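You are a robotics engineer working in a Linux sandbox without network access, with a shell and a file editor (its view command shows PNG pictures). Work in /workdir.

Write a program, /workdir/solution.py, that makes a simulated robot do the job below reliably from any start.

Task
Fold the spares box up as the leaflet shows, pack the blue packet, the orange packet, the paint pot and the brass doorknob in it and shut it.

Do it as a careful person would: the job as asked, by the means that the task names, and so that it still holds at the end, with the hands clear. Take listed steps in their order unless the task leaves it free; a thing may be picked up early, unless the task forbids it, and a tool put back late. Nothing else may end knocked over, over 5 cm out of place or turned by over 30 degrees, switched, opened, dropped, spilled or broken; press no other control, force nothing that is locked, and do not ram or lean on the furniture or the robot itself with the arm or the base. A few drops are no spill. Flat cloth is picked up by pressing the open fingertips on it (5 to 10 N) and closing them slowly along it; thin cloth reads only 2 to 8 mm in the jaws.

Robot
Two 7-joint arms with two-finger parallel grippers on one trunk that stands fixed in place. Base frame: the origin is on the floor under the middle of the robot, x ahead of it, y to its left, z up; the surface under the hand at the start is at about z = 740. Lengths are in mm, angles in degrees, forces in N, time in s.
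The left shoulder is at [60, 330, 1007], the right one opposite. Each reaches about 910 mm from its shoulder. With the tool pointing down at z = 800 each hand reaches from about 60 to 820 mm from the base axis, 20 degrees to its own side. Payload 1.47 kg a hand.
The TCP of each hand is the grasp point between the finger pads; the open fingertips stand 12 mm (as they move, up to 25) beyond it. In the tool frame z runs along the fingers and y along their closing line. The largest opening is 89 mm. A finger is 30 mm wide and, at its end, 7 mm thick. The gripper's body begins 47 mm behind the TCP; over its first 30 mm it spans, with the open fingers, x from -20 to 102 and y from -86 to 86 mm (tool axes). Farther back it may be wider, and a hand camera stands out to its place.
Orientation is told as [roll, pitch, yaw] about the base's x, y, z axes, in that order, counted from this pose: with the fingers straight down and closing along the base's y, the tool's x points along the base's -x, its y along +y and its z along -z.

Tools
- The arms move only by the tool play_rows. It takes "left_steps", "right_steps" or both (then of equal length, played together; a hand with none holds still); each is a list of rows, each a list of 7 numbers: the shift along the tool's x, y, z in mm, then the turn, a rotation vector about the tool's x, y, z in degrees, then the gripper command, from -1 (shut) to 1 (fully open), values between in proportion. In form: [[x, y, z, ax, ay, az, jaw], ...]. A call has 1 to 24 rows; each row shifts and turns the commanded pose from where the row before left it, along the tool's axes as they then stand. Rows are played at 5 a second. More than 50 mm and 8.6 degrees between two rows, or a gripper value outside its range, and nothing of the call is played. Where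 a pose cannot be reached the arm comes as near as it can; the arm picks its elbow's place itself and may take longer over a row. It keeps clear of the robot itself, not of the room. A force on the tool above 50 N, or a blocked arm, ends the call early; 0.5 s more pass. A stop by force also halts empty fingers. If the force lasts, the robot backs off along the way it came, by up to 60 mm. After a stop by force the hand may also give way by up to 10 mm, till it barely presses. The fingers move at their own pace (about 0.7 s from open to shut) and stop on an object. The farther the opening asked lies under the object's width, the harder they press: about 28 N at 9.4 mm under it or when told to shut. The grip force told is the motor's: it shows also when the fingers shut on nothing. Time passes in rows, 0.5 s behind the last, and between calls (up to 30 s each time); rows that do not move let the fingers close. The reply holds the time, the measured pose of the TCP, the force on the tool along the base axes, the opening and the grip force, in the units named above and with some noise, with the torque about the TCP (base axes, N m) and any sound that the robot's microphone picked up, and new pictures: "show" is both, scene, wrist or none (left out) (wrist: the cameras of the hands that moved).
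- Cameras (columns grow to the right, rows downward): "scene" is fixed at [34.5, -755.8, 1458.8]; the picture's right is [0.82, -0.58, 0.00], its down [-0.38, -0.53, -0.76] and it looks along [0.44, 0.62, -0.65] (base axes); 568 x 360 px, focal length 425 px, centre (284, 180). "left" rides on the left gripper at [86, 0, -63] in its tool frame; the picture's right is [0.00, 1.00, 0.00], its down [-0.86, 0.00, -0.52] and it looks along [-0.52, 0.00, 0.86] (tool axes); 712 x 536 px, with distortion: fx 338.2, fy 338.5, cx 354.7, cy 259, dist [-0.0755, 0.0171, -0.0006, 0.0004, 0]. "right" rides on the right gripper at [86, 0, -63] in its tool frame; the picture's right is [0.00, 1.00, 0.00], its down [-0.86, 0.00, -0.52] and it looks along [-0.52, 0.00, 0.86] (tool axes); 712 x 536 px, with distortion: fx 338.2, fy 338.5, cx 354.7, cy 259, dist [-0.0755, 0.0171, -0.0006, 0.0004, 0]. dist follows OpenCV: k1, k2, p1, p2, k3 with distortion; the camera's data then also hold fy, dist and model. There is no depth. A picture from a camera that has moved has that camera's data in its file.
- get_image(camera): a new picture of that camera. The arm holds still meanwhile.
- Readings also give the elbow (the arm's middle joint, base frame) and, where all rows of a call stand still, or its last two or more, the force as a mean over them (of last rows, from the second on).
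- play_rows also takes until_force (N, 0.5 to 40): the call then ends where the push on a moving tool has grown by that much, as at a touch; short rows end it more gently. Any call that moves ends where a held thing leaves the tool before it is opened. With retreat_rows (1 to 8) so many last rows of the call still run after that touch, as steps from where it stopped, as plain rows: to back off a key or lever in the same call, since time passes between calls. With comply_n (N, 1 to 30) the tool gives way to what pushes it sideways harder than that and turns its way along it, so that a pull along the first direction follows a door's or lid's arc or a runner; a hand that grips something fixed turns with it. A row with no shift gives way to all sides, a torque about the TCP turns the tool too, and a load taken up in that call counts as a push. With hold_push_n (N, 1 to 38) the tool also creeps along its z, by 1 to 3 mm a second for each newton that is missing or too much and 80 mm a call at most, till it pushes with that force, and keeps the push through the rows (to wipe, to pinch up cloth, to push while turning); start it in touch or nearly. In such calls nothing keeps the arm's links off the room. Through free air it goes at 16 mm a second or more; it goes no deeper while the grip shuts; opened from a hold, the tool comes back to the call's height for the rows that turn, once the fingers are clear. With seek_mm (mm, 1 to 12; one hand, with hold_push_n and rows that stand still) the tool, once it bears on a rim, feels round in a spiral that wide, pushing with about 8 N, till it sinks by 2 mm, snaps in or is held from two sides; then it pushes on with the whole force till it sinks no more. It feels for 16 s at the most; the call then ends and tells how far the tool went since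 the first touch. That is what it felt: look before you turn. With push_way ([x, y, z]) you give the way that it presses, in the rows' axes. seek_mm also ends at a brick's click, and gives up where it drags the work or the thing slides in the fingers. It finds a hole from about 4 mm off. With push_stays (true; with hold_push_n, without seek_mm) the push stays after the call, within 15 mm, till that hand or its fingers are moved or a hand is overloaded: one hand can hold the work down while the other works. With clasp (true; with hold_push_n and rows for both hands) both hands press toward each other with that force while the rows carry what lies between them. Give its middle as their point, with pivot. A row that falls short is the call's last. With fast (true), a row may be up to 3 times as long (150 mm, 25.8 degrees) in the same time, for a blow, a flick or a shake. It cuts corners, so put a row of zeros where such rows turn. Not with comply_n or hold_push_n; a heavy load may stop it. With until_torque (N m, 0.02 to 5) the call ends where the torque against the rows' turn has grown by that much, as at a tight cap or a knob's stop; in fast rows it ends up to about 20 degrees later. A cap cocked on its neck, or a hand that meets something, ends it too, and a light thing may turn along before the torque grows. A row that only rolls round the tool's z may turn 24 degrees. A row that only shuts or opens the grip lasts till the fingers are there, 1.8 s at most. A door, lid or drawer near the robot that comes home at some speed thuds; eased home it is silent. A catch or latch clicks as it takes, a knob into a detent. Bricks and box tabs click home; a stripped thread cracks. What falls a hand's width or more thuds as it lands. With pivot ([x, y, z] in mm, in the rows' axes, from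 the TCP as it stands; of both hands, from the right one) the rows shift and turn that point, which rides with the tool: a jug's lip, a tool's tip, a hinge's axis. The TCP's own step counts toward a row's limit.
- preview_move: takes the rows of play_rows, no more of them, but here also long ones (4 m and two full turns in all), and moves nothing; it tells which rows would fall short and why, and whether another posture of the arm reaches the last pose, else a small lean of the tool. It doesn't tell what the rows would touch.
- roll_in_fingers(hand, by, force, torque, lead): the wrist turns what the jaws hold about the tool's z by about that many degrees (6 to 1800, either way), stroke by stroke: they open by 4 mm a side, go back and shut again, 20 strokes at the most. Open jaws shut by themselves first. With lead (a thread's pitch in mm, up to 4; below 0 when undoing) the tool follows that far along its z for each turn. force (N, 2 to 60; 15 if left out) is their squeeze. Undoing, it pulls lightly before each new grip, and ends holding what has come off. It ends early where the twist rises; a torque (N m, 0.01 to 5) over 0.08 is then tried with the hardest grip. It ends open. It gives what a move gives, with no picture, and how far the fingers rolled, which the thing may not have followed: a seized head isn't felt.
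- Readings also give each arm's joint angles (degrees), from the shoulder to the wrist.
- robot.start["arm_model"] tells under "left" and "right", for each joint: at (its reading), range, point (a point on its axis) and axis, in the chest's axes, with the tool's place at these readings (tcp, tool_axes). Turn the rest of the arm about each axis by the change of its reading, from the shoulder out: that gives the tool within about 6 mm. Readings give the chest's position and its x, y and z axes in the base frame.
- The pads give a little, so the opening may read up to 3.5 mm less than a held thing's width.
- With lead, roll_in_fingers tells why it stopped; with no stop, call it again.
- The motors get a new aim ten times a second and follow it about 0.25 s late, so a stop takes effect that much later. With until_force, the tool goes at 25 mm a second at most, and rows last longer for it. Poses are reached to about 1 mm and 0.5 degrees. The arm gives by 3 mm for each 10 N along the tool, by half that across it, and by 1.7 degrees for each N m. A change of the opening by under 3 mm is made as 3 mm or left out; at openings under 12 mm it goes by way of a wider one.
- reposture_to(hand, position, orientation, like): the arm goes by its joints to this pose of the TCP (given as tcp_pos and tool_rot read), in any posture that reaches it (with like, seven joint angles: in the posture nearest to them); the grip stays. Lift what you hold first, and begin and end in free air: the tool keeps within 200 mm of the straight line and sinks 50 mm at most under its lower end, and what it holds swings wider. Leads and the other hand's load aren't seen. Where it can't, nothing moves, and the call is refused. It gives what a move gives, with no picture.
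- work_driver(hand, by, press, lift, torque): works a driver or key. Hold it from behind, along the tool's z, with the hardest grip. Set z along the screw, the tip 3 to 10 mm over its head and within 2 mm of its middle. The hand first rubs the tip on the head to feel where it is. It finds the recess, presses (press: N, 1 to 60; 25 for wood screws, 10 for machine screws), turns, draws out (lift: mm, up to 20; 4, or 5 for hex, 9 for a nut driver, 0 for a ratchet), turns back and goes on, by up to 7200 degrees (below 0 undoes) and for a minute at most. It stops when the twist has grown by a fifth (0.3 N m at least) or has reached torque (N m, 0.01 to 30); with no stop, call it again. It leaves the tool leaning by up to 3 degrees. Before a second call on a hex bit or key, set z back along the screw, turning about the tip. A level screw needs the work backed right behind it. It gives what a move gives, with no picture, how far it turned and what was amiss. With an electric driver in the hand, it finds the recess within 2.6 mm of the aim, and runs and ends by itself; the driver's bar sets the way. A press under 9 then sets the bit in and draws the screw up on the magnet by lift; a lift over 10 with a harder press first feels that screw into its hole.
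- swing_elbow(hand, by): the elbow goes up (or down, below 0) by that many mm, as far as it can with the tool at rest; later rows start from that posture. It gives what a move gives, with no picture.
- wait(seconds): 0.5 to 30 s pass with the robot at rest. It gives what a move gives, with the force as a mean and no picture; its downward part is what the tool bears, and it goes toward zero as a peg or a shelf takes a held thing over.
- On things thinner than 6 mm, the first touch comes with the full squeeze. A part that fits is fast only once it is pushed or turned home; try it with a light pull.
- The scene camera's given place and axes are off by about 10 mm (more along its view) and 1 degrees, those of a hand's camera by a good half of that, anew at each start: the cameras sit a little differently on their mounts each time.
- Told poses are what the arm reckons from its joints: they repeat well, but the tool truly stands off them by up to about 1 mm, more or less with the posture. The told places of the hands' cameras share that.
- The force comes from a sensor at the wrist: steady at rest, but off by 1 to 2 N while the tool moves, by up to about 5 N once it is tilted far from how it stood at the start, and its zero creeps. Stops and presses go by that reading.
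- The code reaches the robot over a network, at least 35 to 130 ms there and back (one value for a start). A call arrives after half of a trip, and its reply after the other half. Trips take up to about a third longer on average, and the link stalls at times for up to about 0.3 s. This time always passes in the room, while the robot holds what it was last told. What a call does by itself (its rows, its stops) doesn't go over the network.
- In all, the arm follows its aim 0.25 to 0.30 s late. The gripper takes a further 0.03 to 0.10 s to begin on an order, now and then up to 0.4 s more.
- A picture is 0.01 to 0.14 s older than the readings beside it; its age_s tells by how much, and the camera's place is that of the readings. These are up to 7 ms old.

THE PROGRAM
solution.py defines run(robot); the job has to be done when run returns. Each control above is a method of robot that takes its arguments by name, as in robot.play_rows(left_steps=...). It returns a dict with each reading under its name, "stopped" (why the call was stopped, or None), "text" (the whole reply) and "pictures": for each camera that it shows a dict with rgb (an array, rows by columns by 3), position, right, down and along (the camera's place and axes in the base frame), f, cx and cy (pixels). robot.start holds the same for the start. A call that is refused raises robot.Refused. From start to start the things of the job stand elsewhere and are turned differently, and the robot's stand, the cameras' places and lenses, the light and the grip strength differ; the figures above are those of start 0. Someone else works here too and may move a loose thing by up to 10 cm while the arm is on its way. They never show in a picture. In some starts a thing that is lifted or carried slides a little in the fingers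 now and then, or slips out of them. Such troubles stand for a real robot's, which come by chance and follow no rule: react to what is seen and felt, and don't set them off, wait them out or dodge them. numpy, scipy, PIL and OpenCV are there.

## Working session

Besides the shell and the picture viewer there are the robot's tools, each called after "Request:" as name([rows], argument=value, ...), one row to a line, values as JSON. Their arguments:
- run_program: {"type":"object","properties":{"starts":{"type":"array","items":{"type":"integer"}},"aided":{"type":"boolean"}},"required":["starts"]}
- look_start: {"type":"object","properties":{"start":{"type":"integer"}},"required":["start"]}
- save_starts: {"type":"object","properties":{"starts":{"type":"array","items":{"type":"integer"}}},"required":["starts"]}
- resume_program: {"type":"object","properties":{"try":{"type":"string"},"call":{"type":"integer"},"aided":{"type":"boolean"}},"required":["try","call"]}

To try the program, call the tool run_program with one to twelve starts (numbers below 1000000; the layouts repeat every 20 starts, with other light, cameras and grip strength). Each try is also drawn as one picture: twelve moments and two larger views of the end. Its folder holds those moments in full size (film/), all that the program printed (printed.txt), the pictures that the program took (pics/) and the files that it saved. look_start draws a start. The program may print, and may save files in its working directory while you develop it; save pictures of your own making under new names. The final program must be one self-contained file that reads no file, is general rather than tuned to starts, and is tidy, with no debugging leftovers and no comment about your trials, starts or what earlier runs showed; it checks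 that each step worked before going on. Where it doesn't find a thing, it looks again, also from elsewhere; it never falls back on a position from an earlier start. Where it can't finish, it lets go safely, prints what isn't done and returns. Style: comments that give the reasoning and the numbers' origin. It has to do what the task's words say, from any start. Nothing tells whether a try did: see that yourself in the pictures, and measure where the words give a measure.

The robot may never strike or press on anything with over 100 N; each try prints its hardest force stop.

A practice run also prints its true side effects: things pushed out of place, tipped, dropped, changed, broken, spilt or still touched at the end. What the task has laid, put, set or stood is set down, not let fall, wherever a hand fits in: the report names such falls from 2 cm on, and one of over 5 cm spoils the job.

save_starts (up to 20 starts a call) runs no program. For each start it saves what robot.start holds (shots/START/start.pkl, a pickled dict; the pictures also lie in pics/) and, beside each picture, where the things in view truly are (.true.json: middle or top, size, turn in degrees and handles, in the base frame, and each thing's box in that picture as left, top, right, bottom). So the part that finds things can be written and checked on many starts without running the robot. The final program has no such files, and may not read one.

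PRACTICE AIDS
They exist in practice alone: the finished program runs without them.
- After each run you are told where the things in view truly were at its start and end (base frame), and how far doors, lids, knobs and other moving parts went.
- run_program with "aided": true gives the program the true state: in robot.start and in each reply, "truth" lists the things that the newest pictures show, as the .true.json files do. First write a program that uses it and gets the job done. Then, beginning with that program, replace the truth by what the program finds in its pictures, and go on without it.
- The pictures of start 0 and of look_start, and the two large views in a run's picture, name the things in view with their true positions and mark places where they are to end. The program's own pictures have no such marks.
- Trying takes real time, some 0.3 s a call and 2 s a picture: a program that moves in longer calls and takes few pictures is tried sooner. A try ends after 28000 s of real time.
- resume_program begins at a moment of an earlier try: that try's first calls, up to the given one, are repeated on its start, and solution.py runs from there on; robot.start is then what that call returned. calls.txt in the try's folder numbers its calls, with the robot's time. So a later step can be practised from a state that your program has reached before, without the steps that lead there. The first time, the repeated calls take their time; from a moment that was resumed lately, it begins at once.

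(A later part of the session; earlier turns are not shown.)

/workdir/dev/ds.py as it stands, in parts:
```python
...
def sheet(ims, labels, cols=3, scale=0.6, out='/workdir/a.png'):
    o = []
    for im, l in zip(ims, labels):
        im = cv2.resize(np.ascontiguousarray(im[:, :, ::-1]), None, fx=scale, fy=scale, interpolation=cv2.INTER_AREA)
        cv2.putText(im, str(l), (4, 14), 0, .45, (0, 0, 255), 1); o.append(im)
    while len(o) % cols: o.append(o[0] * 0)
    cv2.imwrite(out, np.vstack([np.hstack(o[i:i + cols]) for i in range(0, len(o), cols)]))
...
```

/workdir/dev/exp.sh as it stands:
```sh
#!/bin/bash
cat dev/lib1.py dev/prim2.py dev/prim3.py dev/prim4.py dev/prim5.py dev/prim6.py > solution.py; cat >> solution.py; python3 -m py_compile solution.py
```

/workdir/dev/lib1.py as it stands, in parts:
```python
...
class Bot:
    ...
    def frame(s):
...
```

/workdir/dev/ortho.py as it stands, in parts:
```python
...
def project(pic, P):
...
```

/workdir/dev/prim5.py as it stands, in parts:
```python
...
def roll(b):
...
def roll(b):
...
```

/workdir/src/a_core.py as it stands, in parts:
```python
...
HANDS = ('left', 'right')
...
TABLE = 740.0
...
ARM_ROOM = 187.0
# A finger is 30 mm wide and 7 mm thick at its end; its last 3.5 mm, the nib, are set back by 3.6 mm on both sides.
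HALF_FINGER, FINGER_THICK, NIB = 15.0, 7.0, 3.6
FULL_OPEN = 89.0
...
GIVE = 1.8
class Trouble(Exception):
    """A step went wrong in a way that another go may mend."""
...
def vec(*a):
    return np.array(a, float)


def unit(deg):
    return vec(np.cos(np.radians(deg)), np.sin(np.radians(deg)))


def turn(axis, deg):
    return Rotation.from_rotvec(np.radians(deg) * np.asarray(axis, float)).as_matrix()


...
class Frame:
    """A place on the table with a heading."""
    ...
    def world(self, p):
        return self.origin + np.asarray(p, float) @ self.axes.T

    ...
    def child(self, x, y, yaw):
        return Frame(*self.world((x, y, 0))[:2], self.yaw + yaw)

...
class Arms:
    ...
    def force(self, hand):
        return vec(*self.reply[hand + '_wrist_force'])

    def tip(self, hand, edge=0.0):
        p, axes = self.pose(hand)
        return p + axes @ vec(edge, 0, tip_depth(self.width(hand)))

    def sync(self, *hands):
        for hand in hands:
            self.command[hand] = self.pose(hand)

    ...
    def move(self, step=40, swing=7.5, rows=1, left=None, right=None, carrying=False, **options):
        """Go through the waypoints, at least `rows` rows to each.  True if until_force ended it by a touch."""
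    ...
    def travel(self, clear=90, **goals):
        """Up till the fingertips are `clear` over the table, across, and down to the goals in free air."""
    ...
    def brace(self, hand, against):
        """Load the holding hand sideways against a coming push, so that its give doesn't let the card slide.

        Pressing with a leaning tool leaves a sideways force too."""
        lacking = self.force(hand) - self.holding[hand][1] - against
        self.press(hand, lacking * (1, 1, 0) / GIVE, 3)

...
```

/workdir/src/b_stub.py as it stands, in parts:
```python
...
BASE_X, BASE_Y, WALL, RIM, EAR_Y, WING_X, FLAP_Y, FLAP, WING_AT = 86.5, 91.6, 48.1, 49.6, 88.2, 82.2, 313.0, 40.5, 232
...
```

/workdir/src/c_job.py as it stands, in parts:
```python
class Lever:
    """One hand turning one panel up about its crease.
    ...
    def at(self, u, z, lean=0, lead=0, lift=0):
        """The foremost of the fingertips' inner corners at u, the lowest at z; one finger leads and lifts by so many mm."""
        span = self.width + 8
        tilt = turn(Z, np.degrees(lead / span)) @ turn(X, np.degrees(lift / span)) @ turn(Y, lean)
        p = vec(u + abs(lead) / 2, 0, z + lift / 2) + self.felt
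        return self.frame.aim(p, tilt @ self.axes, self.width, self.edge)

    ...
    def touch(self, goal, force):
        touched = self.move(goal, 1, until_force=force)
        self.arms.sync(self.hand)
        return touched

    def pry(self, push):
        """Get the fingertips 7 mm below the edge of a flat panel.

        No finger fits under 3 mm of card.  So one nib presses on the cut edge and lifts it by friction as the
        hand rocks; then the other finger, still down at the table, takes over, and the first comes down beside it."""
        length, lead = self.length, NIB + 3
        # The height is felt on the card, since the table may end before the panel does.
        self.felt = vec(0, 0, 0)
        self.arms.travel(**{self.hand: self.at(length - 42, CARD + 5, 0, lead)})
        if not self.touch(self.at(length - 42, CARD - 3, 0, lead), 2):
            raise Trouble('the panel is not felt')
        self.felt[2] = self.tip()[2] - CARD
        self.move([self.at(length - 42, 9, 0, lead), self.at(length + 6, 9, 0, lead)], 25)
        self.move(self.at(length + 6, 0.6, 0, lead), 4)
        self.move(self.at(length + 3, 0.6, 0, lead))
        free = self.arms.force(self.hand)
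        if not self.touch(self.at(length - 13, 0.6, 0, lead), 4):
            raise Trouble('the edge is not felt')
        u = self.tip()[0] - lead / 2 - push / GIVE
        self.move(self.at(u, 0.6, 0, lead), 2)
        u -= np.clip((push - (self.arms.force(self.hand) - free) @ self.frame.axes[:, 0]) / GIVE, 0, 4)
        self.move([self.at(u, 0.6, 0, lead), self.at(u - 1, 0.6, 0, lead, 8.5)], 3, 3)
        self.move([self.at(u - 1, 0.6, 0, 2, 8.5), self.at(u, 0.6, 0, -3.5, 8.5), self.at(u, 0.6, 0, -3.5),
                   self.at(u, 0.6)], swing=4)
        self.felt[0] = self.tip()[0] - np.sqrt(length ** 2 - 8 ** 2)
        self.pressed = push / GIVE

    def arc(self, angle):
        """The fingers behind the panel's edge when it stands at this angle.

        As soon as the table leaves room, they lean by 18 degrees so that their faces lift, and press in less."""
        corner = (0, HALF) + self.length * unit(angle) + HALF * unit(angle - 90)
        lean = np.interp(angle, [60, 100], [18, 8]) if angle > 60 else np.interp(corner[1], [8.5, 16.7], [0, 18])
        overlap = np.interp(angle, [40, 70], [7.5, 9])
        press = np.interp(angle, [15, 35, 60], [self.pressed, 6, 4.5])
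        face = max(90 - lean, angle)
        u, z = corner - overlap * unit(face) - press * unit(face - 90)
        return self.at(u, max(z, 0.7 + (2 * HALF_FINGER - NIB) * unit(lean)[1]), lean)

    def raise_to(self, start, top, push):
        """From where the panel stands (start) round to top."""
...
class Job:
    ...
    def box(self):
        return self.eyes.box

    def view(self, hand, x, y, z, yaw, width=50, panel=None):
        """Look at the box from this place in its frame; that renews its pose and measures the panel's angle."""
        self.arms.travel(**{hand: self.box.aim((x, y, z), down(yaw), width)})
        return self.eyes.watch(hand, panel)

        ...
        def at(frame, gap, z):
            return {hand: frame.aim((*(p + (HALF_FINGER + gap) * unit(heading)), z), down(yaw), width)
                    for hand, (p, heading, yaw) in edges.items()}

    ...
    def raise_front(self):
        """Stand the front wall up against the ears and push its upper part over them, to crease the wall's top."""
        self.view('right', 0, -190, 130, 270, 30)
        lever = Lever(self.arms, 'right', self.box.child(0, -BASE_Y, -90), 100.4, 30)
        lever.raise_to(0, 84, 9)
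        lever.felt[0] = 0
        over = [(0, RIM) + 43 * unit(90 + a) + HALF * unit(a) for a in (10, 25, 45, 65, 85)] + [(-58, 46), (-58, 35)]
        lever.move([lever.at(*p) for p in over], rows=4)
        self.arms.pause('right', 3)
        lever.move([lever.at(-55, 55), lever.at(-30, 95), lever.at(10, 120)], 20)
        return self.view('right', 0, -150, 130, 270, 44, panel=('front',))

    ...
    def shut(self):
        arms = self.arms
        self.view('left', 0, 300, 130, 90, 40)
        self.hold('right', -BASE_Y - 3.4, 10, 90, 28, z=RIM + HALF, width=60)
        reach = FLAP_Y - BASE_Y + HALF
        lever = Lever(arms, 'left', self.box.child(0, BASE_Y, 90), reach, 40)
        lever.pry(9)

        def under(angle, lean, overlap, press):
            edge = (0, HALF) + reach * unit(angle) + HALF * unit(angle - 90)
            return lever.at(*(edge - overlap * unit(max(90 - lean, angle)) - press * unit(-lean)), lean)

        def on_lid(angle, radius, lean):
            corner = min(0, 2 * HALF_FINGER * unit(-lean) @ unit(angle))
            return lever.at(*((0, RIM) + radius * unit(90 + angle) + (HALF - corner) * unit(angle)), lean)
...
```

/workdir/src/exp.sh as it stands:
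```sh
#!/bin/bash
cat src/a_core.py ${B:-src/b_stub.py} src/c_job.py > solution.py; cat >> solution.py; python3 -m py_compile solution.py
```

```bash
cd /workdir; python3 - <<'EOF'
s=open('src/c_job.py').read()
a=s.index('    def pry(self, push):'); b=s.index('    def arc(self, angle):')
s=s[:a]+'''    def pry(self, push, lead=4.5, lift=7, deeper=0, swing=2):
        """Get the fingertips 6 mm below the edge of a flat panel.

        No finger fits under 3 mm of card.  So one nib presses on the cut edge and lifts it by friction as the
        hand rocks; then the other finger, still down on the table, takes over with its pad, and the first comes
        down beside it.  Where the panel overhangs the table, both pads can simply lift it."""
        length = self.length
        self.felt = vec(0, 0, 0)
        self.arms.travel(**{self.hand: self.at(length + 6, 6, 0, lead)})
        self.move(self.at(length + 6, 4, 0, lead))
        on_table = self.touch(self.at(length + 6, -4, 0, lead), 2.5)
        if on_table:
            self.felt[2], z = self.tip()[2], 0
        else:
            lead, z = 0, -6
        self.move(self.at(length + 5, z, 0, lead))
        free = self.arms.force(self.hand)
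        if not self.touch(self.at(length - 10, z, 0, lead), 4):
            raise Trouble('the edge is not felt')
        u = self.tip()[0] - lead / 2 - push / GIVE
        self.move(self.at(u, z, 0, lead), 2)
        lacking = push - (self.arms.force(self.hand) - free) @ self.frame.axes[:, 0]
        if lacking > 1:
            u -= min(3.5, lacking / 1.5)
            self.move(self.at(u, z, 0, lead), 2)
        if on_table:
            self.move([self.at(u, 0.3, 0, lead, lift)], swing=swing)
            self.move([self.at(u - deeper, 0.3, 0, -3, lift), self.at(u - deeper, 0.3, 0, -3), self.at(u - deeper, 0.3)], swing=swing + 0.5)
        else:
            self.move(self.at(u - 1, 2), 2)
        self.felt[0] = self.tip()[0] - length + 0.5
        self.pressed = self.tip()[0] - u + deeper

'''+s[b:]
s=s.replace("[self.pressed, 6, 4.5]","[self.pressed, 5.5, 4.5]").replace(", 12)\n",", 7.5)\n").replace("raise_to(0, 84, 9)","raise_to(0, 84, 6.5)").replace("lever.pry(9)","lever.pry(7.5)")
open('src/c_job.py','w').write(s)
s=open('src/a_core.py').read()
s=s.replace("its last 3.5 mm, the nib, are set back by 3.6 mm on both sides.\nHALF_FINGER, FINGER_THICK, NIB = 15.0, 7.0, 3.6","its nib, the last 2.7 mm, is set back from the pad's sides.\nHALF_FINGER, FINGER_THICK, NIB = 15.0, 7.0, 2.2")
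open('src/a_core.py','w').write(s)
EOF
grep -n "7.5)" src/c_job.py
cat > dev/prytest.py <<'EOF'
def prytest(robot, job, hand, frame, length, width, name, sets, cam_in=True):
    a = job.arms
    for kw in sets:
        L = Lever(a, hand, frame, length, width, cam_in); orig = L.move; log = []
        def mv(path, *args, **k):
            r = orig(path, *args, **k)
            if 'swing' in k or k.get('rows'):
                t = {t['name']: t for t in robot.get_image(camera=hand)['truth']}.get('spares box ' + name, {})
                f = a.force(hand) @ L.frame.axes
                log.append(f"N{f[0]:.1f} z{f[2]:.1f} {t.get('now')}d")
            return r
        L.move = mv
        try:
            L.pry(**kw); L.move(L.arc(np.degrees(11 / length)), rows=2)
        except Trouble as e: log.append(str(e)[:40])
        print(kw, ' | '.join(log), 'felt', L.felt.round(1), 'pressed %.1f' % L.pressed)
        L.move([L.at(length + 8, 4), L.at(length + 8, 30)], 10); a.sync(hand)
EOF
(cat dev/prytest.py; cat <<'EOF'
def run(robot):
    job = Job(robot); a = job.arms
    job.eyes.box = Frame(478.5, 9.5, 0.2)
    a.holding['right'] = 30, vec(0, 0, 0)
    job.brace('right', (-4, 0, 0))
    prytest(robot, job, 'left', job.box.child(WING_X, WING_AT, 0), 40.8, 40, 'right lid wing',
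       [dict(push=6, lead=2.5, lift=4.6), dict(push=6), dict(push=7.5), dict(push=9.5), dict(push=7.5, lift=9), dict(push=7.5, lead=6), dict(push=7.5, swing=4), dict(push=7.5, lift=5.5), dict(push=7.5, deeper=-1.5), dict(push=4.5)])
EOF
) | src/exp.sh
```

```text
253:        Lever(self.arms, 'left', self.box.child(BASE_X * side, 20, yaw), WALL, 50).crease(0, 162, 7.5)
317:        Lever(self.arms, 'left', self.box.child(WING_X * side, WING_AT, yaw), 40.8, 40).crease(0, 163, 7.5)
324:        Lever(self.arms, 'left', self.box.child(0, FLAP_Y, 90), FLAP, 40, False).crease(0, 108, 7.5)
335:        lever.pry(7.5)
```

Request:
resume_program(try="042_start3", call=181, aided=true)

```text
start 3: the program ran to its end; ended at 499 s after 132 calls; force stops 0; side effects: spares box lid is still touched; picture: runs/049_start3/film.png
truly, at the start (base frame, mm): spares box middle [484.0, -136.0, 741.0], turned 27.0 degrees; blue packet middle [485.0, -519.0, 751.0], turned -165.0 degrees; spares box inside top [483.0, -135.0, 743.0], turned 27.0 degrees; orange packet middle [407.0, -416.0, 752.0], turned 46.0 degrees; paint pot middle [573.0, -592.0, 758.0], turned 27.0 degrees; brass doorknob middle [521.0, -420.0, 755.0], turned 72.0 degrees; spares box back wall middle [431.0, -33.0, 741.0], turned to -0.0 degrees (shut 90.0, open 0.0); spares box right back ear middle [530.0, 16.0, 741.0], turned to 0.0 degrees (shut 90.0, open 0.0); spares box lid middle [381.0, 65.0, 741.0], turned to -0.0 degrees (shut 90.0, open 0.0); spares box right side middle [582.0, -86.0, 741.0], turned to 0.0 degrees (shut 90.0, open 0.0); spares box left back ear middle [333.0, -84.0, 741.0], turned to 0.0 degrees (shut 90.0, open 0.0); spares box right lid wing middle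 [469.0, 114.0, 741.0], turned to 0.0 degrees (shut 90.0, open 0.0); spares box left side middle [385.0, -187.0, 741.0], turned to 0.0 degrees (shut 90.0, open 0.0); spares box left lid wing middle [290.0, 22.0, 741.0], turned to 0.0 degrees (shut 90.0, open 0.0); spares box left front ear middle [439.0, -291.0, 741.0], turned to -0.0 degrees (shut 90.0, open 0.0); spares box front wall middle [536.0, -240.0, 741.0], turned to -0.0 degrees (shut 90.0, open 0.0)
truly, at the end (base frame, mm): spares box middle [481.0, 11.0, 742.0], turned 1.0 degrees; orange packet middle [661.0, -496.0, 752.0], turned 0.0 degrees; paint pot middle [573.0, -592.0, 758.0], turned 27.0 degrees; brass doorknob middle [570.0, -452.0, 755.0], turned 60.0 degrees; spares box back wall middle [478.0, 127.0, 741.0], turned to -0.1 degrees (shut 90.0, open 0.0); spares box right lid wing middle [576.0, 243.0, 742.0], turned to 2.7 degrees (shut 90.0, open 0.0); spares box right back ear middle [538.0, 101.0, 765.0], turned to 89.1 degrees (shut 90.0, open 0.0); spares box lid middle [476.0, 237.0, 741.0], turned to 0.1 degrees (shut 90.0, open 0.0); spares box left back ear middle [368.0, 123.0, 742.0], turned to 0.0 degrees (shut 90.0, open 0.0); spares box left lid wing middle [375.0, 238.0, 742.0], turned to 0.2 degrees (shut 90.0, open 0.0); spares box left side middle [371.0, 8.0, 742.0], turned to 0.0 degrees (shut 90.0, open 0.0); spares box lid flap middle [473.0, 343.0, 742.0], turned to 0.1 degrees (shut 90.0, open 0.0); spares box leaflet middle [793.0, 81.0, 873.0], turned -90.0 degrees
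truly, parts that move: spares box back wall turns from 90 (shut) to 0 (open) degrees: -0 at the start, -0.1 to -0 on the way, -0.1 at the end; spares box right back ear turns from 90 (shut) to 0 (open) degrees: 0 at the start, -29.9 to 157.9 on the way, 89.1 at the end; spares box lid turns from 90 (shut) to 0 (open) degrees: -0 at the start, -0 to 1.7 on the way, 0.1 at the end; spares box right side turns from 90 (shut) to 0 (open) degrees: 0 at the start, 0 to 91.6 on the way, 91.2 at the end; spares box left back ear turns from 90 (shut) to 0 (open) degrees: 0 at the start, 0 to 0 on the way, 0 at the end; spares box right lid wing turns from 90 (shut) to 0 (open) degrees: 0 at the start, 0 to 15.6 on the way, 2.7 at the end; spares box left side turns from 90 (shut) to 0 (open) degrees: 0 at the start, 0 to 3.3 on the way, 0 at the end; spares box left lid wing turns from 90 (shut) to 0 (open) degrees: 0 at the start, 0 to 0.2 on the way, 0.2 at the end
{'push': 6, 'lead': 2.5, 'lift': 4.6} N4.1 z-0.5 5.6d | N6.1 z-2.1 5.4d | N7.7 z-2.5 10.1d felt [-0.5  0.   0.1] pressed 3.1
{'push': 6} N5.6 z-0.7 7.4d | N7.6 z-1.1 1.6d | N9.6 z-1.6 6.9d felt [-0.7  0.   0.1] pressed 3.4
{'push': 7.5} N6.4 z-2.5 7.1d | N7.5 z-2.5 8.5d | N8.9 z-2.8 13.6d felt [-1.5  0.   0.2] pressed 3.5
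{'push': 9.5} N8.1 z-2.4 7.8d | N9.7 z-2.8 10.1d | N9.8 z-3.6 14.5d felt [-2.2  0.   0.1] pressed 4.5
{'push': 7.5, 'lift': 9} N7.4 z-0.6 7.9d | N8.3 z-0.5 1.0d | N9.8 z-1.7 6.6d felt [-1.7  0.  -0.1] pressed 5.5
{'push': 7.5, 'lead': 6} N7.5 z-2.4 7.9d | N8.5 z-2.4 10.1d | N9.4 z-3.2 15.3d felt [-2.6  0.   0.1] pressed 3.9
{'push': 7.5, 'swing': 4} N7.9 z-1.0 8.7d | N8.0 z-1.3 9.2d | N10.7 z-3.5 14.4d felt [-3.   0.   0.1] pressed 3.8
{'push': 7.5, 'lift': 5.5} N8.4 z-2.3 8.8d | N9.1 z-2.6 10.6d | N9.5 z-3.2 15.6d felt [-3.2  0.   0.2] pressed 4.4
{'push': 7.5, 'deeper': -1.5} N6.4 z-0.9 10.0d | N7.1 z-1.8 5.6d | N8.5 z-2.3 11.0d felt [-2.7  0.   0.2] pressed 3.2
{'push': 4.5} N3.8 z-0.4 9.0d | N7.1 z-0.4 3.7d | N9.9 z-1.8 9.0d felt [-2.6  0.   0.2] pressed 3.1
```

```bash
cd /workdir; python3 - <<'EOF'
import sys; sys.path.insert(0,'dev'); import ds, ortho, numpy as np, cv2, glob
crops={n:[] for n in ('orange packet','blue packet','paint pot','brass doorknob')}
stats={n:[] for n in list(crops)+['card','grey']}
for r in sorted(glob.glob('runs/039_*')+glob.glob('runs/042_*')):
    for i,d in enumerate(ds.run(r[5:])):
        p=d['pic']; rgb=p['rgb'].astype('f4')
        lr=np.log((rgb[...,0]+8)/(rgb[...,2]+8)); lg=np.log((rgb[...,1]+8)**2/(rgb[...,0]+8)/(rgb[...,2]+8))
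        m=(abs(lr)<.2)&(abs(lg)<.15)&(rgb[...,1]>110)
        g=np.median(rgb[m],0); stats['grey'].append([*g,m.mean()]); w=rgb*g.mean()/g
        for n in crops:
            t=d['now'].get(n)
            if not t: continue
            u,v=ortho.project(p,np.array([*t['centre'][:2],t['foot_top_z'][1]-3])); u=int(u);v=int(v)
            if 40<u<670 and 40<v<310:
                crops[n].append(p['rgb'][v-40:v+40,u-40:u+40])
for n,c in crops.items(): print(n,len(c))
g=np.array(stats['grey']); print(np.percentile(np.c_[g,np.log(g[:,0]/g[:,2]),np.log(g[:,1]**2/g[:,0]/g[:,2])],[0,5,50,95,100],axis=0).round(2))
rows=[]
for n,c in crops.items():
    idx=np.linspace(0,len(c)-1,36).astype(int)
    rows+= [np.hstack([c[i] for i in idx[:18]]),np.hstack([c[i] for i in idx[18:]])]
im=np.vstack(rows); f=im.astype('f4')
rg=np.clip((f[...,0]-f[...,1])*2,0,255).astype('u1'); gb=np.clip((f[...,1]-f[...,2])*2,0,255).astype('u1')
cv2.imwrite('a.png',np.vstack([im[:,:,::-1],cv2.applyColorMap(rg[:160],cv2.COLORMAP_TURBO),cv2.applyColorMap(gb[480:],cv2.COLORMAP_TURBO),cv2.applyColorMap(np.clip((2*f[...,1]-f[...,0]-f[...,2])*4+64,0,255).astype('u1')[320:480],cv2.COLORMAP_TURBO)]))
EOF
```

```text
orange packet 35
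blue packet 41
paint pot 38
brass doorknob 43
[[ 1.5200e+02  1.5600e+02  1.5900e+02  1.0000e-01 -9.0000e-02 -9.0000e-02]
 [ 1.7295e+02  1.6700e+02  1.7090e+02  2.0000e-01 -5.0000e-02 -6.0000e-02]
 [ 2.0900e+02  2.0700e+02  2.0900e+02  4.3000e-01  1.0000e-02 -1.0000e-02]
 [ 2.4000e+02  2.3405e+02  2.3205e+02  6.4000e-01  7.0000e-02  1.0000e-02]
 [ 2.5400e+02  2.5200e+02  2.4800e+02  7.4000e-01  1.1000e-01  2.0000e-02]]
```

View /workdir/a.png

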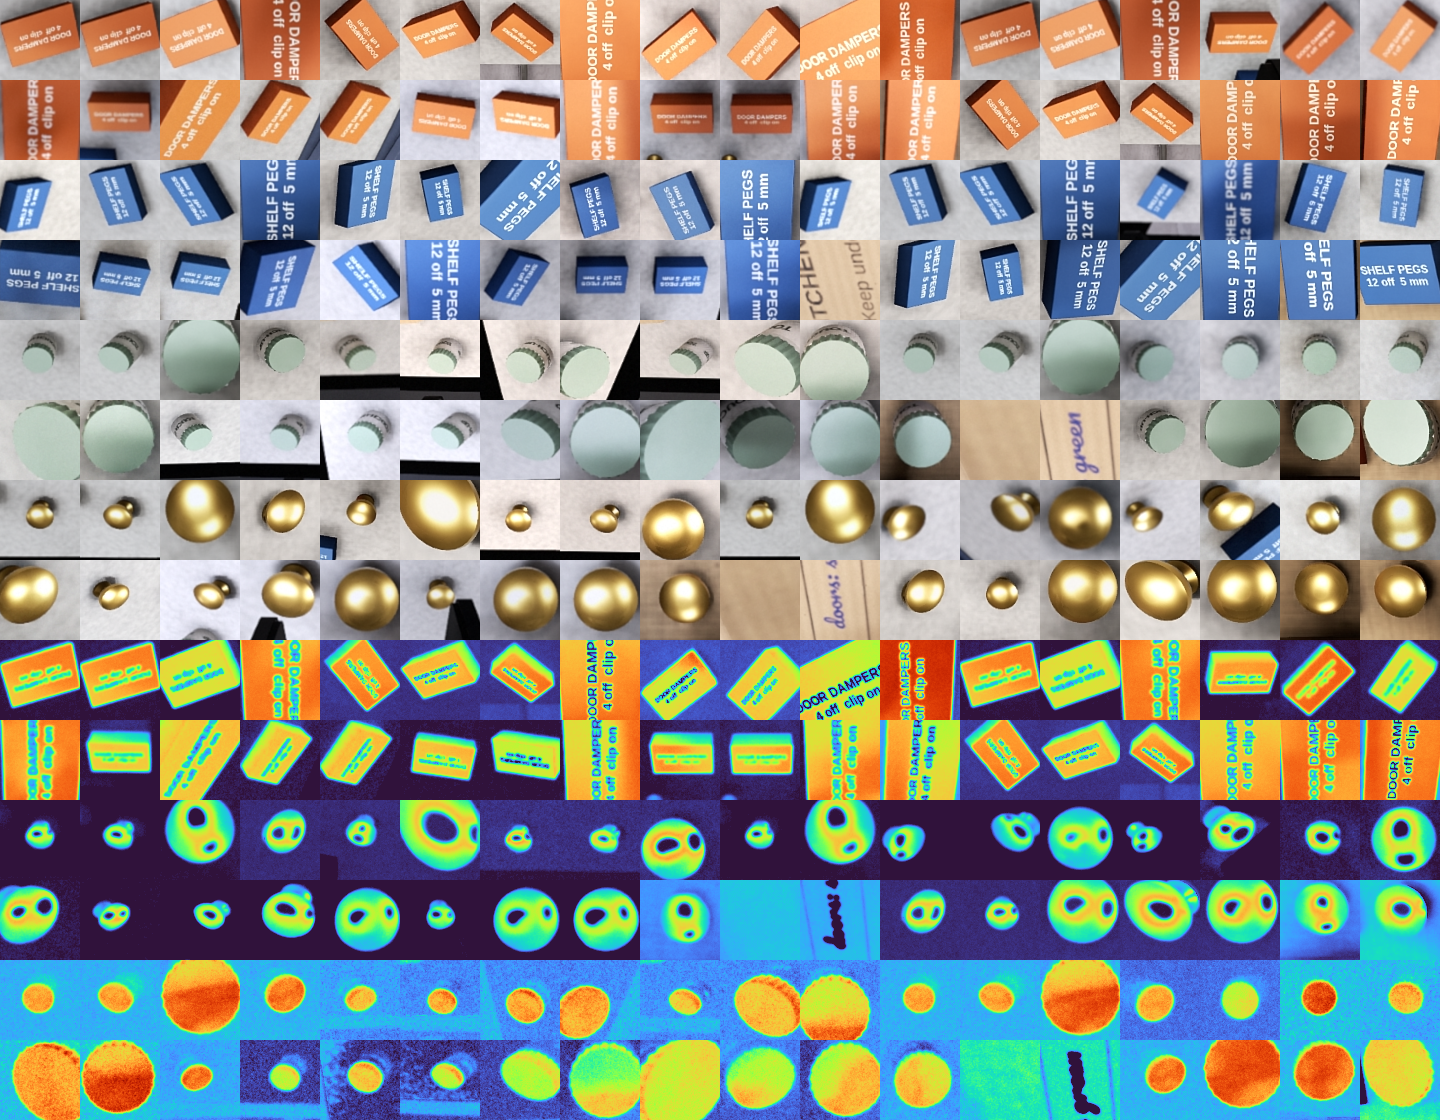

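```bash
cd /workdir; python3 - <<'EOF'
s=open('src/c_job.py').read()
s=s.replace("def pry(self, push, lead=4.5, lift=7, deeper=0, swing=2):","def pry(self, push):").replace("        length = self.length\n        self.felt = vec(0, 0, 0)\n","        length, lead, lift = self.length, 2 * NIB, 5.5\n        self.felt = vec(0, 0, 0)\n")
s=s.replace('''            self.move([self.at(u, 0.3, 0, lead, lift)], swing=swing)
            self.move([self.at(u - deeper, 0.3, 0, -3, lift), self.at(u - deeper, 0.3, 0, -3), self.at(u - deeper, 0.3)], swing=swing + 0.5)
''','''            self.move(self.at(u, 0.3, 0, lead, lift), swing=2)
            self.move([self.at(u, 0.3, 0, -3, lift), self.at(u, 0.3, 0, -3), self.at(u, 0.3)], swing=2.5)
''').replace(" - u + deeper"," - u")
open('src/c_job.py','w').write(s)
EOF
cat > src/b_eyes.py <<'EOF'
# The blank as it lies flat, measured in pictures of it.  Its creases lie half way up the card.
CARD, HALF = 3.0, 1.5
BASE_X, BASE_Y, EAR_Y, WING_X, FLAP_Y = 86.5, 91.6, 88.2, 82.2, 313.0
WALL, WING, FLAP, FRONT = 48.1, 40.8, 40.5, 100.4
RIM = WALL + HALF
# The flat blank's centre of friction lies so far toward the lid.
MIDDLE = 75.0
# Length, width and height.
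THINGS = {'orange packet': (70, 42, 24), 'blue packet': (58, 40, 22), 'paint pot': (37, 37, 36),
          'brass doorknob': (34, 34, 30)}


class Panel:
    """A convex piece of card that hangs on its parent by a crease, `crease` from the origin toward `outward`."""

    def __init__(self, parent, outward, crease, outline):
        self.parent, self.axis = parent, np.cross((*outward, 0), Z)
        self.pivot = vec(*np.multiply(outward, crease), HALF)
        points, tangents = [], []
        for a, b in zip(vec(*outline), np.roll(outline, -1, 0)):
            length = np.linalg.norm(b - a)
            for part in np.linspace(0, 1, int(length / 5) + 1, endpoint=False):
                points.append(a + part * (b - a))
                tangents.append((b - a) / length * (part > 0))
        # The outline on the under side, then on the upper side.  Corners have no tangent.
        self.points = np.vstack([np.c_[points, np.full(len(points), z)] for z in (0, CARD)])
        self.tangents = np.tile(np.c_[tangents, np.zeros(len(points))], (2, 1))


def make_panels():
    def whole(*half):
        return [*half, *[(-x, y) for x, y in half[::-1]]]

    panels = {
        'base': Panel(None, (0, 0), 0, whole((86.5, -91.6), (86.5, 91.6))),
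        'front': Panel('base', (0, -1), BASE_Y, whole((88, -139.7), (88, -91.6))),
        'top': Panel('front', (0, -1), BASE_Y + WALL, whole((84.5, -146.5), (84.5, -139.7))),
        'inner': Panel('top', (0, -1), 146.5, whole((82, -192), (84.5, -146.5))),
        'back': Panel('base', (0, 1), BASE_Y, whole((87, 91.6), (87, 139.7))),
        'lid': Panel('back', (0, 1), BASE_Y + WALL, whole((83, 139.7), (83, 313))),
        'flap': Panel('lid', (0, 1), FLAP_Y, whole((78, 313), (66, 353.5)))}
    wing = [(82.2, 147), (98, 150.5), (111, 159.5), (120, 173.5), (123, 190), (123, 291), (82.2, 306)]
    for side in (1, -1):
        def flip(*outline):
            return [(side * x, y) for x, y in outline]
        panels['tab', side] = Panel('inner', (0, -1), 192, flip((32, -192), (32, -195.5), (64, -195.5), (64, -192)))
        panels['wing', side] = Panel('lid', (side, 0), WING_X, flip(*wing))
        panels['side', side] = Panel('base', (side, 0), BASE_X,
                                     flip((86.5, -88.2), (134.7, -88.2), (134.7, 88.2), (86.5, 88.2)))
        for end, tip in ((-1, 147.5), (1, 144)):
            ear = flip((89.5, 88.2), (133, 88.2), (133, tip - 20), (124, tip), (89.5, tip))
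            panels['ear', side, end] = Panel(('side', side), (0, end), EAR_Y, [(x, end * y) for x, y in ear])
    return panels


PANELS = make_panels()


def lay_out(box, angles):
    """For each panel the turn and shift that take its flat outline to where it stands."""
    placed = {None: (box.axes, box.origin)}
    for name, panel in PANELS.items():
        axes, origin = placed[panel.parent]
        if angles[name]:
            bend = turn(panel.axis, angles[name])
            axes, origin = axes @ bend, origin + axes @ (panel.pivot - bend @ panel.pivot)
        placed[name] = axes, origin
    del placed[None]
    return placed


class Picture:
    """A hand camera's picture, rid of distortion and colour cast."""

    # From this row down the hand's own fingers are in view.
    FINGERS = 305

    def __init__(self, data, mount):
        self.told, self.mount = (vec(*data['position']), np.c_[data['right'], data['down'], data['along']]), mount
        self.focus, self.centre = vec(data['f'], data['fy']), vec(data['cx'], data['cy'])
        lens = vec((data['f'], 0, data['cx']), (0, data['fy'], data['cy']), (0, 0, 1))
        rgb = cv2.undistort(np.ascontiguousarray(data['rgb']), lens, vec(*data['dist'])).astype(np.float32)
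        # Ratios of colours don't change with the shade.  The offset keeps the grain of dark parts small.
        rgb = cv2.GaussianBlur(rgb, (0, 0), 0.7) + 8
        red, green, blue = np.log(rgb).transpose(2, 0, 1)
        grey = (abs(red - blue) < 0.2) & (abs(2 * green - red - blue) < 0.15) & (rgb[..., 1] > 115)
        self.white = np.median(rgb[grey], axis=0) if grey.mean() > 0.02 else np.full(3, 200, np.float32)
        self.rgb = rgb * (self.white.mean() / self.white)
        # About 0 on the table, 0.45 on flat card and 0.85 on standing card, which gets its light from other card.
        self.tan = np.log(self.rgb[..., 0] / self.rgb[..., 2])
        self.size = rgb.shape[:2]

    def camera(self):
        position, axes = self.told
        return position + axes @ self.mount[:3], axes @ turn(self.mount[3:], 1)

    def project(self, points):
        position, axes = self.camera()
        p = (points - position) @ axes
        return p[..., :2] / np.maximum(p[..., 2:], 10) * self.focus + self.centre

    def cast(self, pixel, height):
        """Where the ray through a pixel is so high over the table."""
        position, axes = self.camera()
        ray = axes @ vec(*(pixel - self.centre) / self.focus, 1)
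        return position + ray * (TABLE + height - position[2]) / min(ray[2], -1e-3)

    def sees(self, pixels, margin=3):
        u, v = np.moveaxis(pixels, -1, 0)
        return (u > margin) & (u < self.size[1] - margin) & (v > margin) & (v < self.FINGERS - margin)

    @staticmethod
    def sample(image, pixels):
        return cv2.remap(image, pixels.astype(np.float32), None, cv2.INTER_LINEAR, borderMode=cv2.BORDER_REPLICATE)

    def paint(self, image, points, value, scale=1.0):
        pixels = self.project(points)
        pixels = pixels[(abs(pixels - self.centre) < 900).all(1)]
        if len(pixels) > 2:
            hull = cv2.convexHull(np.round(((pixels + 0.5) * scale - 0.5) * 16).astype(np.int32))
            cv2.fillConvexPoly(image, hull, value, shift=4)

    def draw(self, placed, scale=1.0):
        """The tan that the box should show, farther panels first."""
        image = np.zeros([round(n * scale) for n in self.size], np.float32)
        slabs = [(PANELS[name].points @ axes.T + origin, axes) for name, (axes, origin) in placed.items()]
        for points, axes in sorted(slabs, key=lambda slab: slab[0][:, 2].mean()):
            self.paint(image, points, 0.85 - 0.4 * axes[2, 2] ** 2, scale)
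        return image

    def outline(self, placed, reach):
        """Points of the model's silhouette, as indices into its points, with their outward normals in the picture,
        the nearest step from card to not card along them, and how many were looked for."""
        points = np.vstack([PANELS[name].points @ axes.T + origin for name, (axes, origin) in placed.items()])
        tangents = np.vstack([PANELS[name].tangents @ axes.T for name, (axes, _) in placed.items()])
        other = np.vstack([np.roll(PANELS[name].points, len(PANELS[name].points) // 2, 0) @ axes.T + origin
                           for name, (axes, origin) in placed.items()])
        at = self.project(points)
        along = self.project(points + tangents) - at
        index = np.flatnonzero(self.sees(at, 6) & (np.linalg.norm(along, axis=1) > 0.2))
        if not len(index):
            return index, at[:0], at[:0], 0
        at, along, other = at[index], along[index], self.project(other[index])
        normal = along[:, ::-1] * (1, -1) / np.linalg.norm(along, axis=1, keepdims=True)
        drawn = self.sample(self.draw(placed), at[:, None] + normal[:, None] * vec(-6, -4, -2, 2, 4, 6)[:, None]) > 0.2
        sign = (drawn[:, 2] & ~drawn[:, 3:].any(1)) * 1 - (drawn[:, 3] & ~drawn[:, :3].any(1))
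        normal *= sign[:, None]
        keep = (sign != 0) & (((other - at) * normal).sum(1) <= 0)
        if not keep.any():
            return index[keep], at[keep], at[keep], 0
        index, at, normal = index[keep], at[keep], normal[keep]

        offsets = np.arange(-reach - 3, reach + 3.1, 0.5)
        across = self.sample(self.tan, at[:, None] + normal[:, None] * offsets[:, None])
        means = np.lib.stride_tricks.sliding_window_view(across, 6, axis=1).mean(2)
        inside, outside, offsets = means[:, :-7], means[:, 7:], offsets[6:-6]
        step = (inside - outside) * (inside > 0.25) * (outside < 0.55 * inside)
        best = (np.minimum(step, 0.3) + 0.1 * step - 0.1 * abs(offsets) / reach).argmax(1)
        near = abs(offsets - offsets[best, None]) <= 1.5
        weight = near * np.maximum(step - 0.8 * (step * near).max(1, keepdims=True), 0)
        found = step[np.arange(len(best)), best] > 0.18
        shift = (weight * offsets).sum(1)[found] / weight.sum(1)[found]
        return index[found], normal[found], at[found] + normal[found] * shift[:, None], len(index)

    def mismatch(self, placed):
        """How unlike the model the picture is.  Only local contrast counts, so soft shadows don't."""
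        seen = cv2.resize(np.clip(self.tan, 0, 1), None, fx=0.5, fy=0.5, interpolation=cv2.INTER_AREA)
        error = (seen - self.draw(placed, 0.5))[:self.FINGERS // 2]
        return float(np.sum((cv2.GaussianBlur(error, (0, 0), 1) - cv2.blur(error, (17, 17))) ** 2))

    def colour(self, name):
        """Where the picture has this thing's colour; the bounds lie half way to card, table and blue cloth."""
        red, green, blue = cv2.GaussianBlur(self.rgb, (0, 0), 0.8).transpose(2, 0, 1)
        warm, yellow = np.log(red / green), np.log(green / blue)
        if name == 'orange packet':
            return (red - green - 0.35 * (green - blue) > 40) | (warm > 0.7)
        if name == 'blue packet':
            return (warm < -0.18) & (yellow < -0.15)
        if name == 'paint pot':
            return (warm < -0.025) & (yellow > 0) & (yellow - warm > 0.085) & (green > 60)
        return yellow - 0.9 * warm > 0.36

    def blobs(self, name):
        """The convex outlines of the patches of this thing's colour that are wholly in view."""
        mask = cv2.morphologyEx(self.colour(name).astype(np.uint8), cv2.MORPH_OPEN, np.ones((3, 3)))
        mask = cv2.morphologyEx(mask, cv2.MORPH_CLOSE, np.ones((5, 5)))
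        contours = cv2.findContours(mask, cv2.RETR_EXTERNAL, cv2.CHAIN_APPROX_SIMPLE)[0]
        hulls = [cv2.convexHull(c).astype(np.float32) for c in contours if cv2.contourArea(c) > 80]
        return [hull for hull in hulls if self.sees(hull, 2).all()]


class Thing:
    """One of the four things, lying one way up on the table or (floor 3) in the box."""

    def __init__(self, frame, size, floor, fit=1.0):
        self.frame, self.size, self.floor, self.fit = frame, size, floor, fit

    def corners(self):
        length, width, _ = self.size
        ring = [(x * length / 2, y * width / 2) for x in (-1, 1) for y in (-1, 1)] if length > width + 5 else \
            [width / 2 * unit(a) for a in range(0, 360, 45)]
        return self.frame.world(np.c_[ring, np.zeros(len(ring))])


def shapes(name):
    """The ways in which a thing can lie: its size, the points that span its coloured part, and the yaws to try."""
    def rings(*levels):
        return vec(*[(*radius * unit(a), z) for radius, z in levels for a in range(0, 360, 20)])

    length, width, height = size = THINGS[name]
    if name == 'brass doorknob':
        return [(size, rings((10, 0), (17, 20), (13, 27), (5, 30)), [0])]
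    if name == 'paint pot':
        lid = rings((18.5, 30), (18.5, 36))
        return [(size, lid, [0]), ((36, 37, 37), (lid - 18 * Z) @ turn(Y, 90).T + 18.5 * Z, range(0, 360, 10))]
    cube = vec(*[(x, y, z) for x in (-0.5, 0.5) for y in (-0.5, 0.5) for z in (0, 1)])
    return [(s, cube * s, range(0, 180, 3)) for s in (size, (length, height, width), (width, height, length))]


def middle_of(hull):
    m = cv2.moments(hull)
    return vec(m['m10'], m['m01']) / max(m['m00'], 1e-6)


def match_thing(picture, name, blob, floor):
    """The thing whose outline covers the blob best, with the overlap (intersection over union) as its fit."""
    best, middle = None, middle_of(blob)
    for k, (size, points, yaws) in enumerate(shapes(name)):
        height = floor + points[:, 2].mean()
        aim = picture.cast(middle, height)
        for yaw in yaws:
            frame = Frame(*aim[:2], yaw)
            for again in (True, True, False):
                hull = cv2.convexHull(picture.project(frame.world(points) + floor * Z).astype(np.float32))
                if again:
                    frame = Frame(*(frame.origin + aim - picture.cast(middle_of(hull), height))[:2], yaw)
            both = cv2.intersectConvexConvex(hull, blob)[0]
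            # Unless it fits clearly better tipped over, a thing is taken to lie the usual way up.
            fit = both / (cv2.contourArea(hull) + cv2.contourArea(blob) - both) - 0.04 * (k > 0)
            if best is None or fit > best.fit:
                best = Thing(frame, size, floor, fit)
    return best


class Eyes:
    """Keeps a model of the box and the things in step with the hand cameras' pictures."""

    def __init__(self, robot):
        self.robot = robot
        # Each camera's shift and turn on its mount, in its own axes.
        self.mounts = {hand: np.zeros(6) for hand in HANDS}
        self.box, self.angles, self.things = None, dict.fromkeys(PANELS, 0.0), {}
        self.table_edge = None

    def snap(self, hand):
        return Picture(self.robot.get_image(camera=hand)['pictures'][hand], self.mounts[hand])

    def placed(self, **changes):
        return lay_out(self.box, self.angles)

    @staticmethod
    def plan_view(picture, xs, ys):
        """The pixels that show a grid on the table, and which of them are in view."""
        grid = np.stack([*np.meshgrid(xs, ys, indexing='ij'), np.full((len(xs), len(ys)), TABLE + HALF)], -1)
        pixels = picture.project(grid)
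        return pixels, picture.sees(pixels)

    def search_box(self, pictures):
        """Slide the model's plan over a plan of the table made from the pictures, at all likely headings."""
        cell = 4
        xs, ys = np.arange(-100, 1000, cell), np.arange(-800, 900, cell)
        votes = np.zeros((len(xs), len(ys)), np.float32)
        for picture in pictures:
            pixels, seen = self.plan_view(picture, xs, ys)
            votes += seen * np.clip((picture.sample(picture.tan, pixels) - 0.22) / 0.12, -1, 1)
        votes, best = np.clip(votes, -1, 1), -np.inf
        for yaw in range(-60, 61, 2):
            plan = np.zeros((200, 200), np.uint8)
            for name, (axes, origin) in lay_out(Frame(0, 0, yaw), self.angles).items():
                points = (PANELS[name].points @ axes.T + origin)[:, 1::-1] / cell + 100
                cv2.fillConvexPoly(plan, cv2.convexHull(np.round(points).astype(np.int32)), 1)
            margin = cv2.dilate(plan, np.ones((11, 11)))
            _, score, _, (j, i) = cv2.minMaxLoc(cv2.matchTemplate(votes, np.float32(2.0 * plan - margin), cv2.TM_CCORR))
            if score > best:
                best, self.box = score, Frame(xs[i + 100], ys[j + 100], yaw)

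    def fit_box(self, pictures, reaches, calibrate=False):
        """Lay the model's silhouette on the card's edges.  True if half of it then lies within 2 pixels."""
        bent = [name for name in PANELS if self.angles[name]]
        mounts = list(self.mounts.values()) if calibrate else []
        first = np.r_[self.box.origin[:2], self.box.yaw, [self.angles[name] for name in bent], np.zeros(6 * len(mounts))]
        # What a view doesn't show is kept near what was known, within these spreads.
        spread = np.r_[vec(3, 3, 1) * (10 if calibrate else 1), [2] * len(bent), [5, 5, 5, 0.6, 0.6, 0.6] * len(mounts)]

        def adopt(q):
            self.box = Frame(*q[:3])
            self.angles.update(zip(bent, q[3:]))
            for mount, values in zip(mounts, q[3 + len(bent):].reshape(-1, 6)):
                mount[:] = values

        def misfit(q):
            adopt(q)
            points = np.vstack([PANELS[name].points @ axes.T + origin for name, (axes, origin) in self.placed().items()])
            return np.concatenate([((picture.project(points[index]) - at) * normal).sum(1)
                                   for picture, (index, normal, at, _) in zip(pictures, found)] + [(q - first) / spread])

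        q = np.r_[first[:3 + len(bent)], np.ravel(mounts)]
        for reach in reaches:
            found = [picture.outline(self.placed(), reach) for picture in pictures]
            q = least_squares(misfit, q, loss='cauchy', f_scale=reach / 4, x_scale=spread, max_nfev=12).x
        close = np.sum(abs(misfit(q)[:-len(q)]) < 2)
        self.quality = close, sum(f[3] for f in found), np.median(abs(misfit(q)[:-len(q)])) if close else 0
        return close > max(15, 0.5 * sum(f[3] for f in found))

    def scan(self, picture, candidates):
        """Take over the set of angles that makes the model look most like the picture."""
        self.angles.update(min(candidates, key=lambda c: picture.mismatch(lay_out(self.box, {**self.angles, **c}))))
EOF
cat > dev/vt.py <<'EOF'
import sys, time; sys.path.insert(0,'/workdir/dev'); import ds
exec(open('/workdir/src/a_core.py').read()); exec(open('/workdir/src/b_eyes.py').read())
LR = {1: 'right', -1: 'left'}
NAMES = {'front': 'front wall', 'top': 'wall top', 'inner': 'inner wall', 'back': 'back wall', 'lid': 'lid', 'flap': 'lid flap'}
for s in (1, -1):
    NAMES['side', s] = LR[s] + ' side'; NAMES['wing', s] = LR[s] + ' lid wing'
    NAMES['ear', s, 1] = LR[s] + ' back ear'; NAMES['ear', s, -1] = LR[s] + ' front ear'
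def tangles(d): 
    a = dict.fromkeys(PANELS, 0.0); a.update({k: d['truth'][n]['now'] for k, n in NAMES.items() if n in d['truth'] and abs(d['truth'][n]['now']) > .5}); return a
def err(e, d): return np.round(np.r_[e.box.origin[:2] - d['box'][:2], e.box.yaw - d['box'][2]], 2)
def overlay(p, e, reach=4):
    im = np.clip(p.rgb - 8, 0, 255).astype('u1').copy(); pl = e.placed()
    m = (p.draw(pl) * 200).astype('u1'); im[cv2.Canny(m, 20, 40) > 0] = (0, 255, 255)
    for q in p.outline(pl, reach)[2]: cv2.circle(im, tuple(np.round(q).astype(int)), 1, (255, 0, 0), -1)
    return im
def calibrate(D):
    e = Eyes(None); P = [Picture(d['pic'], e.mounts[d['hand']]) for d in D[:8]]
    e.search_box(P[:2]); e0 = err(e, D[0]); e.fit_box(P[:2], (16, 8)); e1 = err(e, D[0])
    ok = e.fit_box(P, (24, 12, 6, 4), True)
    return e, P, (e0, e1, ok)
EOF
python3 - <<'EOF'
exec(open('/workdir/dev/vt.py').read())
import glob
for r in sorted(glob.glob('runs/039_*')+glob.glob('runs/042_*')):
    D = ds.run(r[5:]); t=time.time(); e, P, info = calibrate(D)
    print(r[5:], *info, err(e, D[0]), np.round(e.quality,2), e.mounts['left'].round(1), e.mounts['right'].round(1), '%.1fs'%(time.time()-t))
ds.sheet([overlay(p,e)[:340] for p in P[2:8]], range(6), 2, 1)
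EOF
```

```text
039_start10 [-12.5   -0.27   0.42] [-11.41   8.49   0.37] True [-0.4  -0.13 -0.28] [6.53e+02 9.42e+02 5.20e-01] [  4.4  -2.1 -19.7   0.3  -0.2   0.6] [-7.7  0.3  1.9 -0.7  1.2  0.5] 0.6s
039_start3 [ 4.23 -7.73  0.96] [ 6.17 -4.96  1.45] True [-1.06  0.29 -0.2 ] [4.95e+02 9.18e+02 4.00e-01] [-7.9 -1.3  8.3 -0.  -0.4  0.1] [-2.2  3.   3.2 -0.6 -0.2  0.5] 0.5s
039_start6 [-4.1   2.   -1.62] [ 0.65  0.03 -0.02] True [ 0.78 -0.5   0.28] [5.690e+02 1.062e+03 4.400e-01] [ 1.4  2.6 -2.5 -0.  -0.  -0.2] [  2.3  -4.8 -14.8  -0.1   0.2  -0.1] 0.5s
042_start10 [-12.5   -0.27   0.42] [-11.31   8.72   0.38] True [-0.37 -0.1  -0.31] [6.29e+02 9.15e+02 5.50e-01] [  4.5  -2.7 -19.8   0.3  -0.2   0.6] [-7.3 -0.   2.1 -0.8  1.1  0.5] 0.6s
042_start13 [-1.86 -0.6   0.31] [-2.56 -0.05  0.58] True [-1.09  0.53 -0.67] [6.210e+02 1.014e+03 6.000e-01] [  7.7  -2.6 -10.7   0.2  -0.7   0. ] [ 0.5  1.8 -6.9 -0.2  0.2 -0.2] 0.6s
042_start16 [4.32 1.33 0.69] [2.39 1.2  0.53] True [ 1.1  -0.22  0.6 ] [5.43e+02 9.77e+02 4.50e-01] [-1.9  1.4 -6.7 -0.5  0.4 -1. ] [ -1.7   0.2 -11.4  -0.5   0.6  -0.1] 0.6s
042_start2 [0.89 7.   0.22] [2.16 7.01 0.12] True [-1.35  0.92 -0.37] [5.22e+02 9.99e+02 4.20e-01] [ 0.  -1.3  1.1 -0.6  0.4  0.8] [-0.7  3.8 -1.8  0.4 -0.2 -0.3] 0.6s
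042_start3 [ 4.23 -7.73  0.96] [ 6.26 -5.02  1.44] True [-0.99  0.16 -0.16] [4.88e+02 9.14e+02 4.00e-01] [-9.7  0.3  9.7  0.3 -0.1  0.2] [-1.7  2.8  3.  -0.7 -0.3  0.4] 0.6s
```

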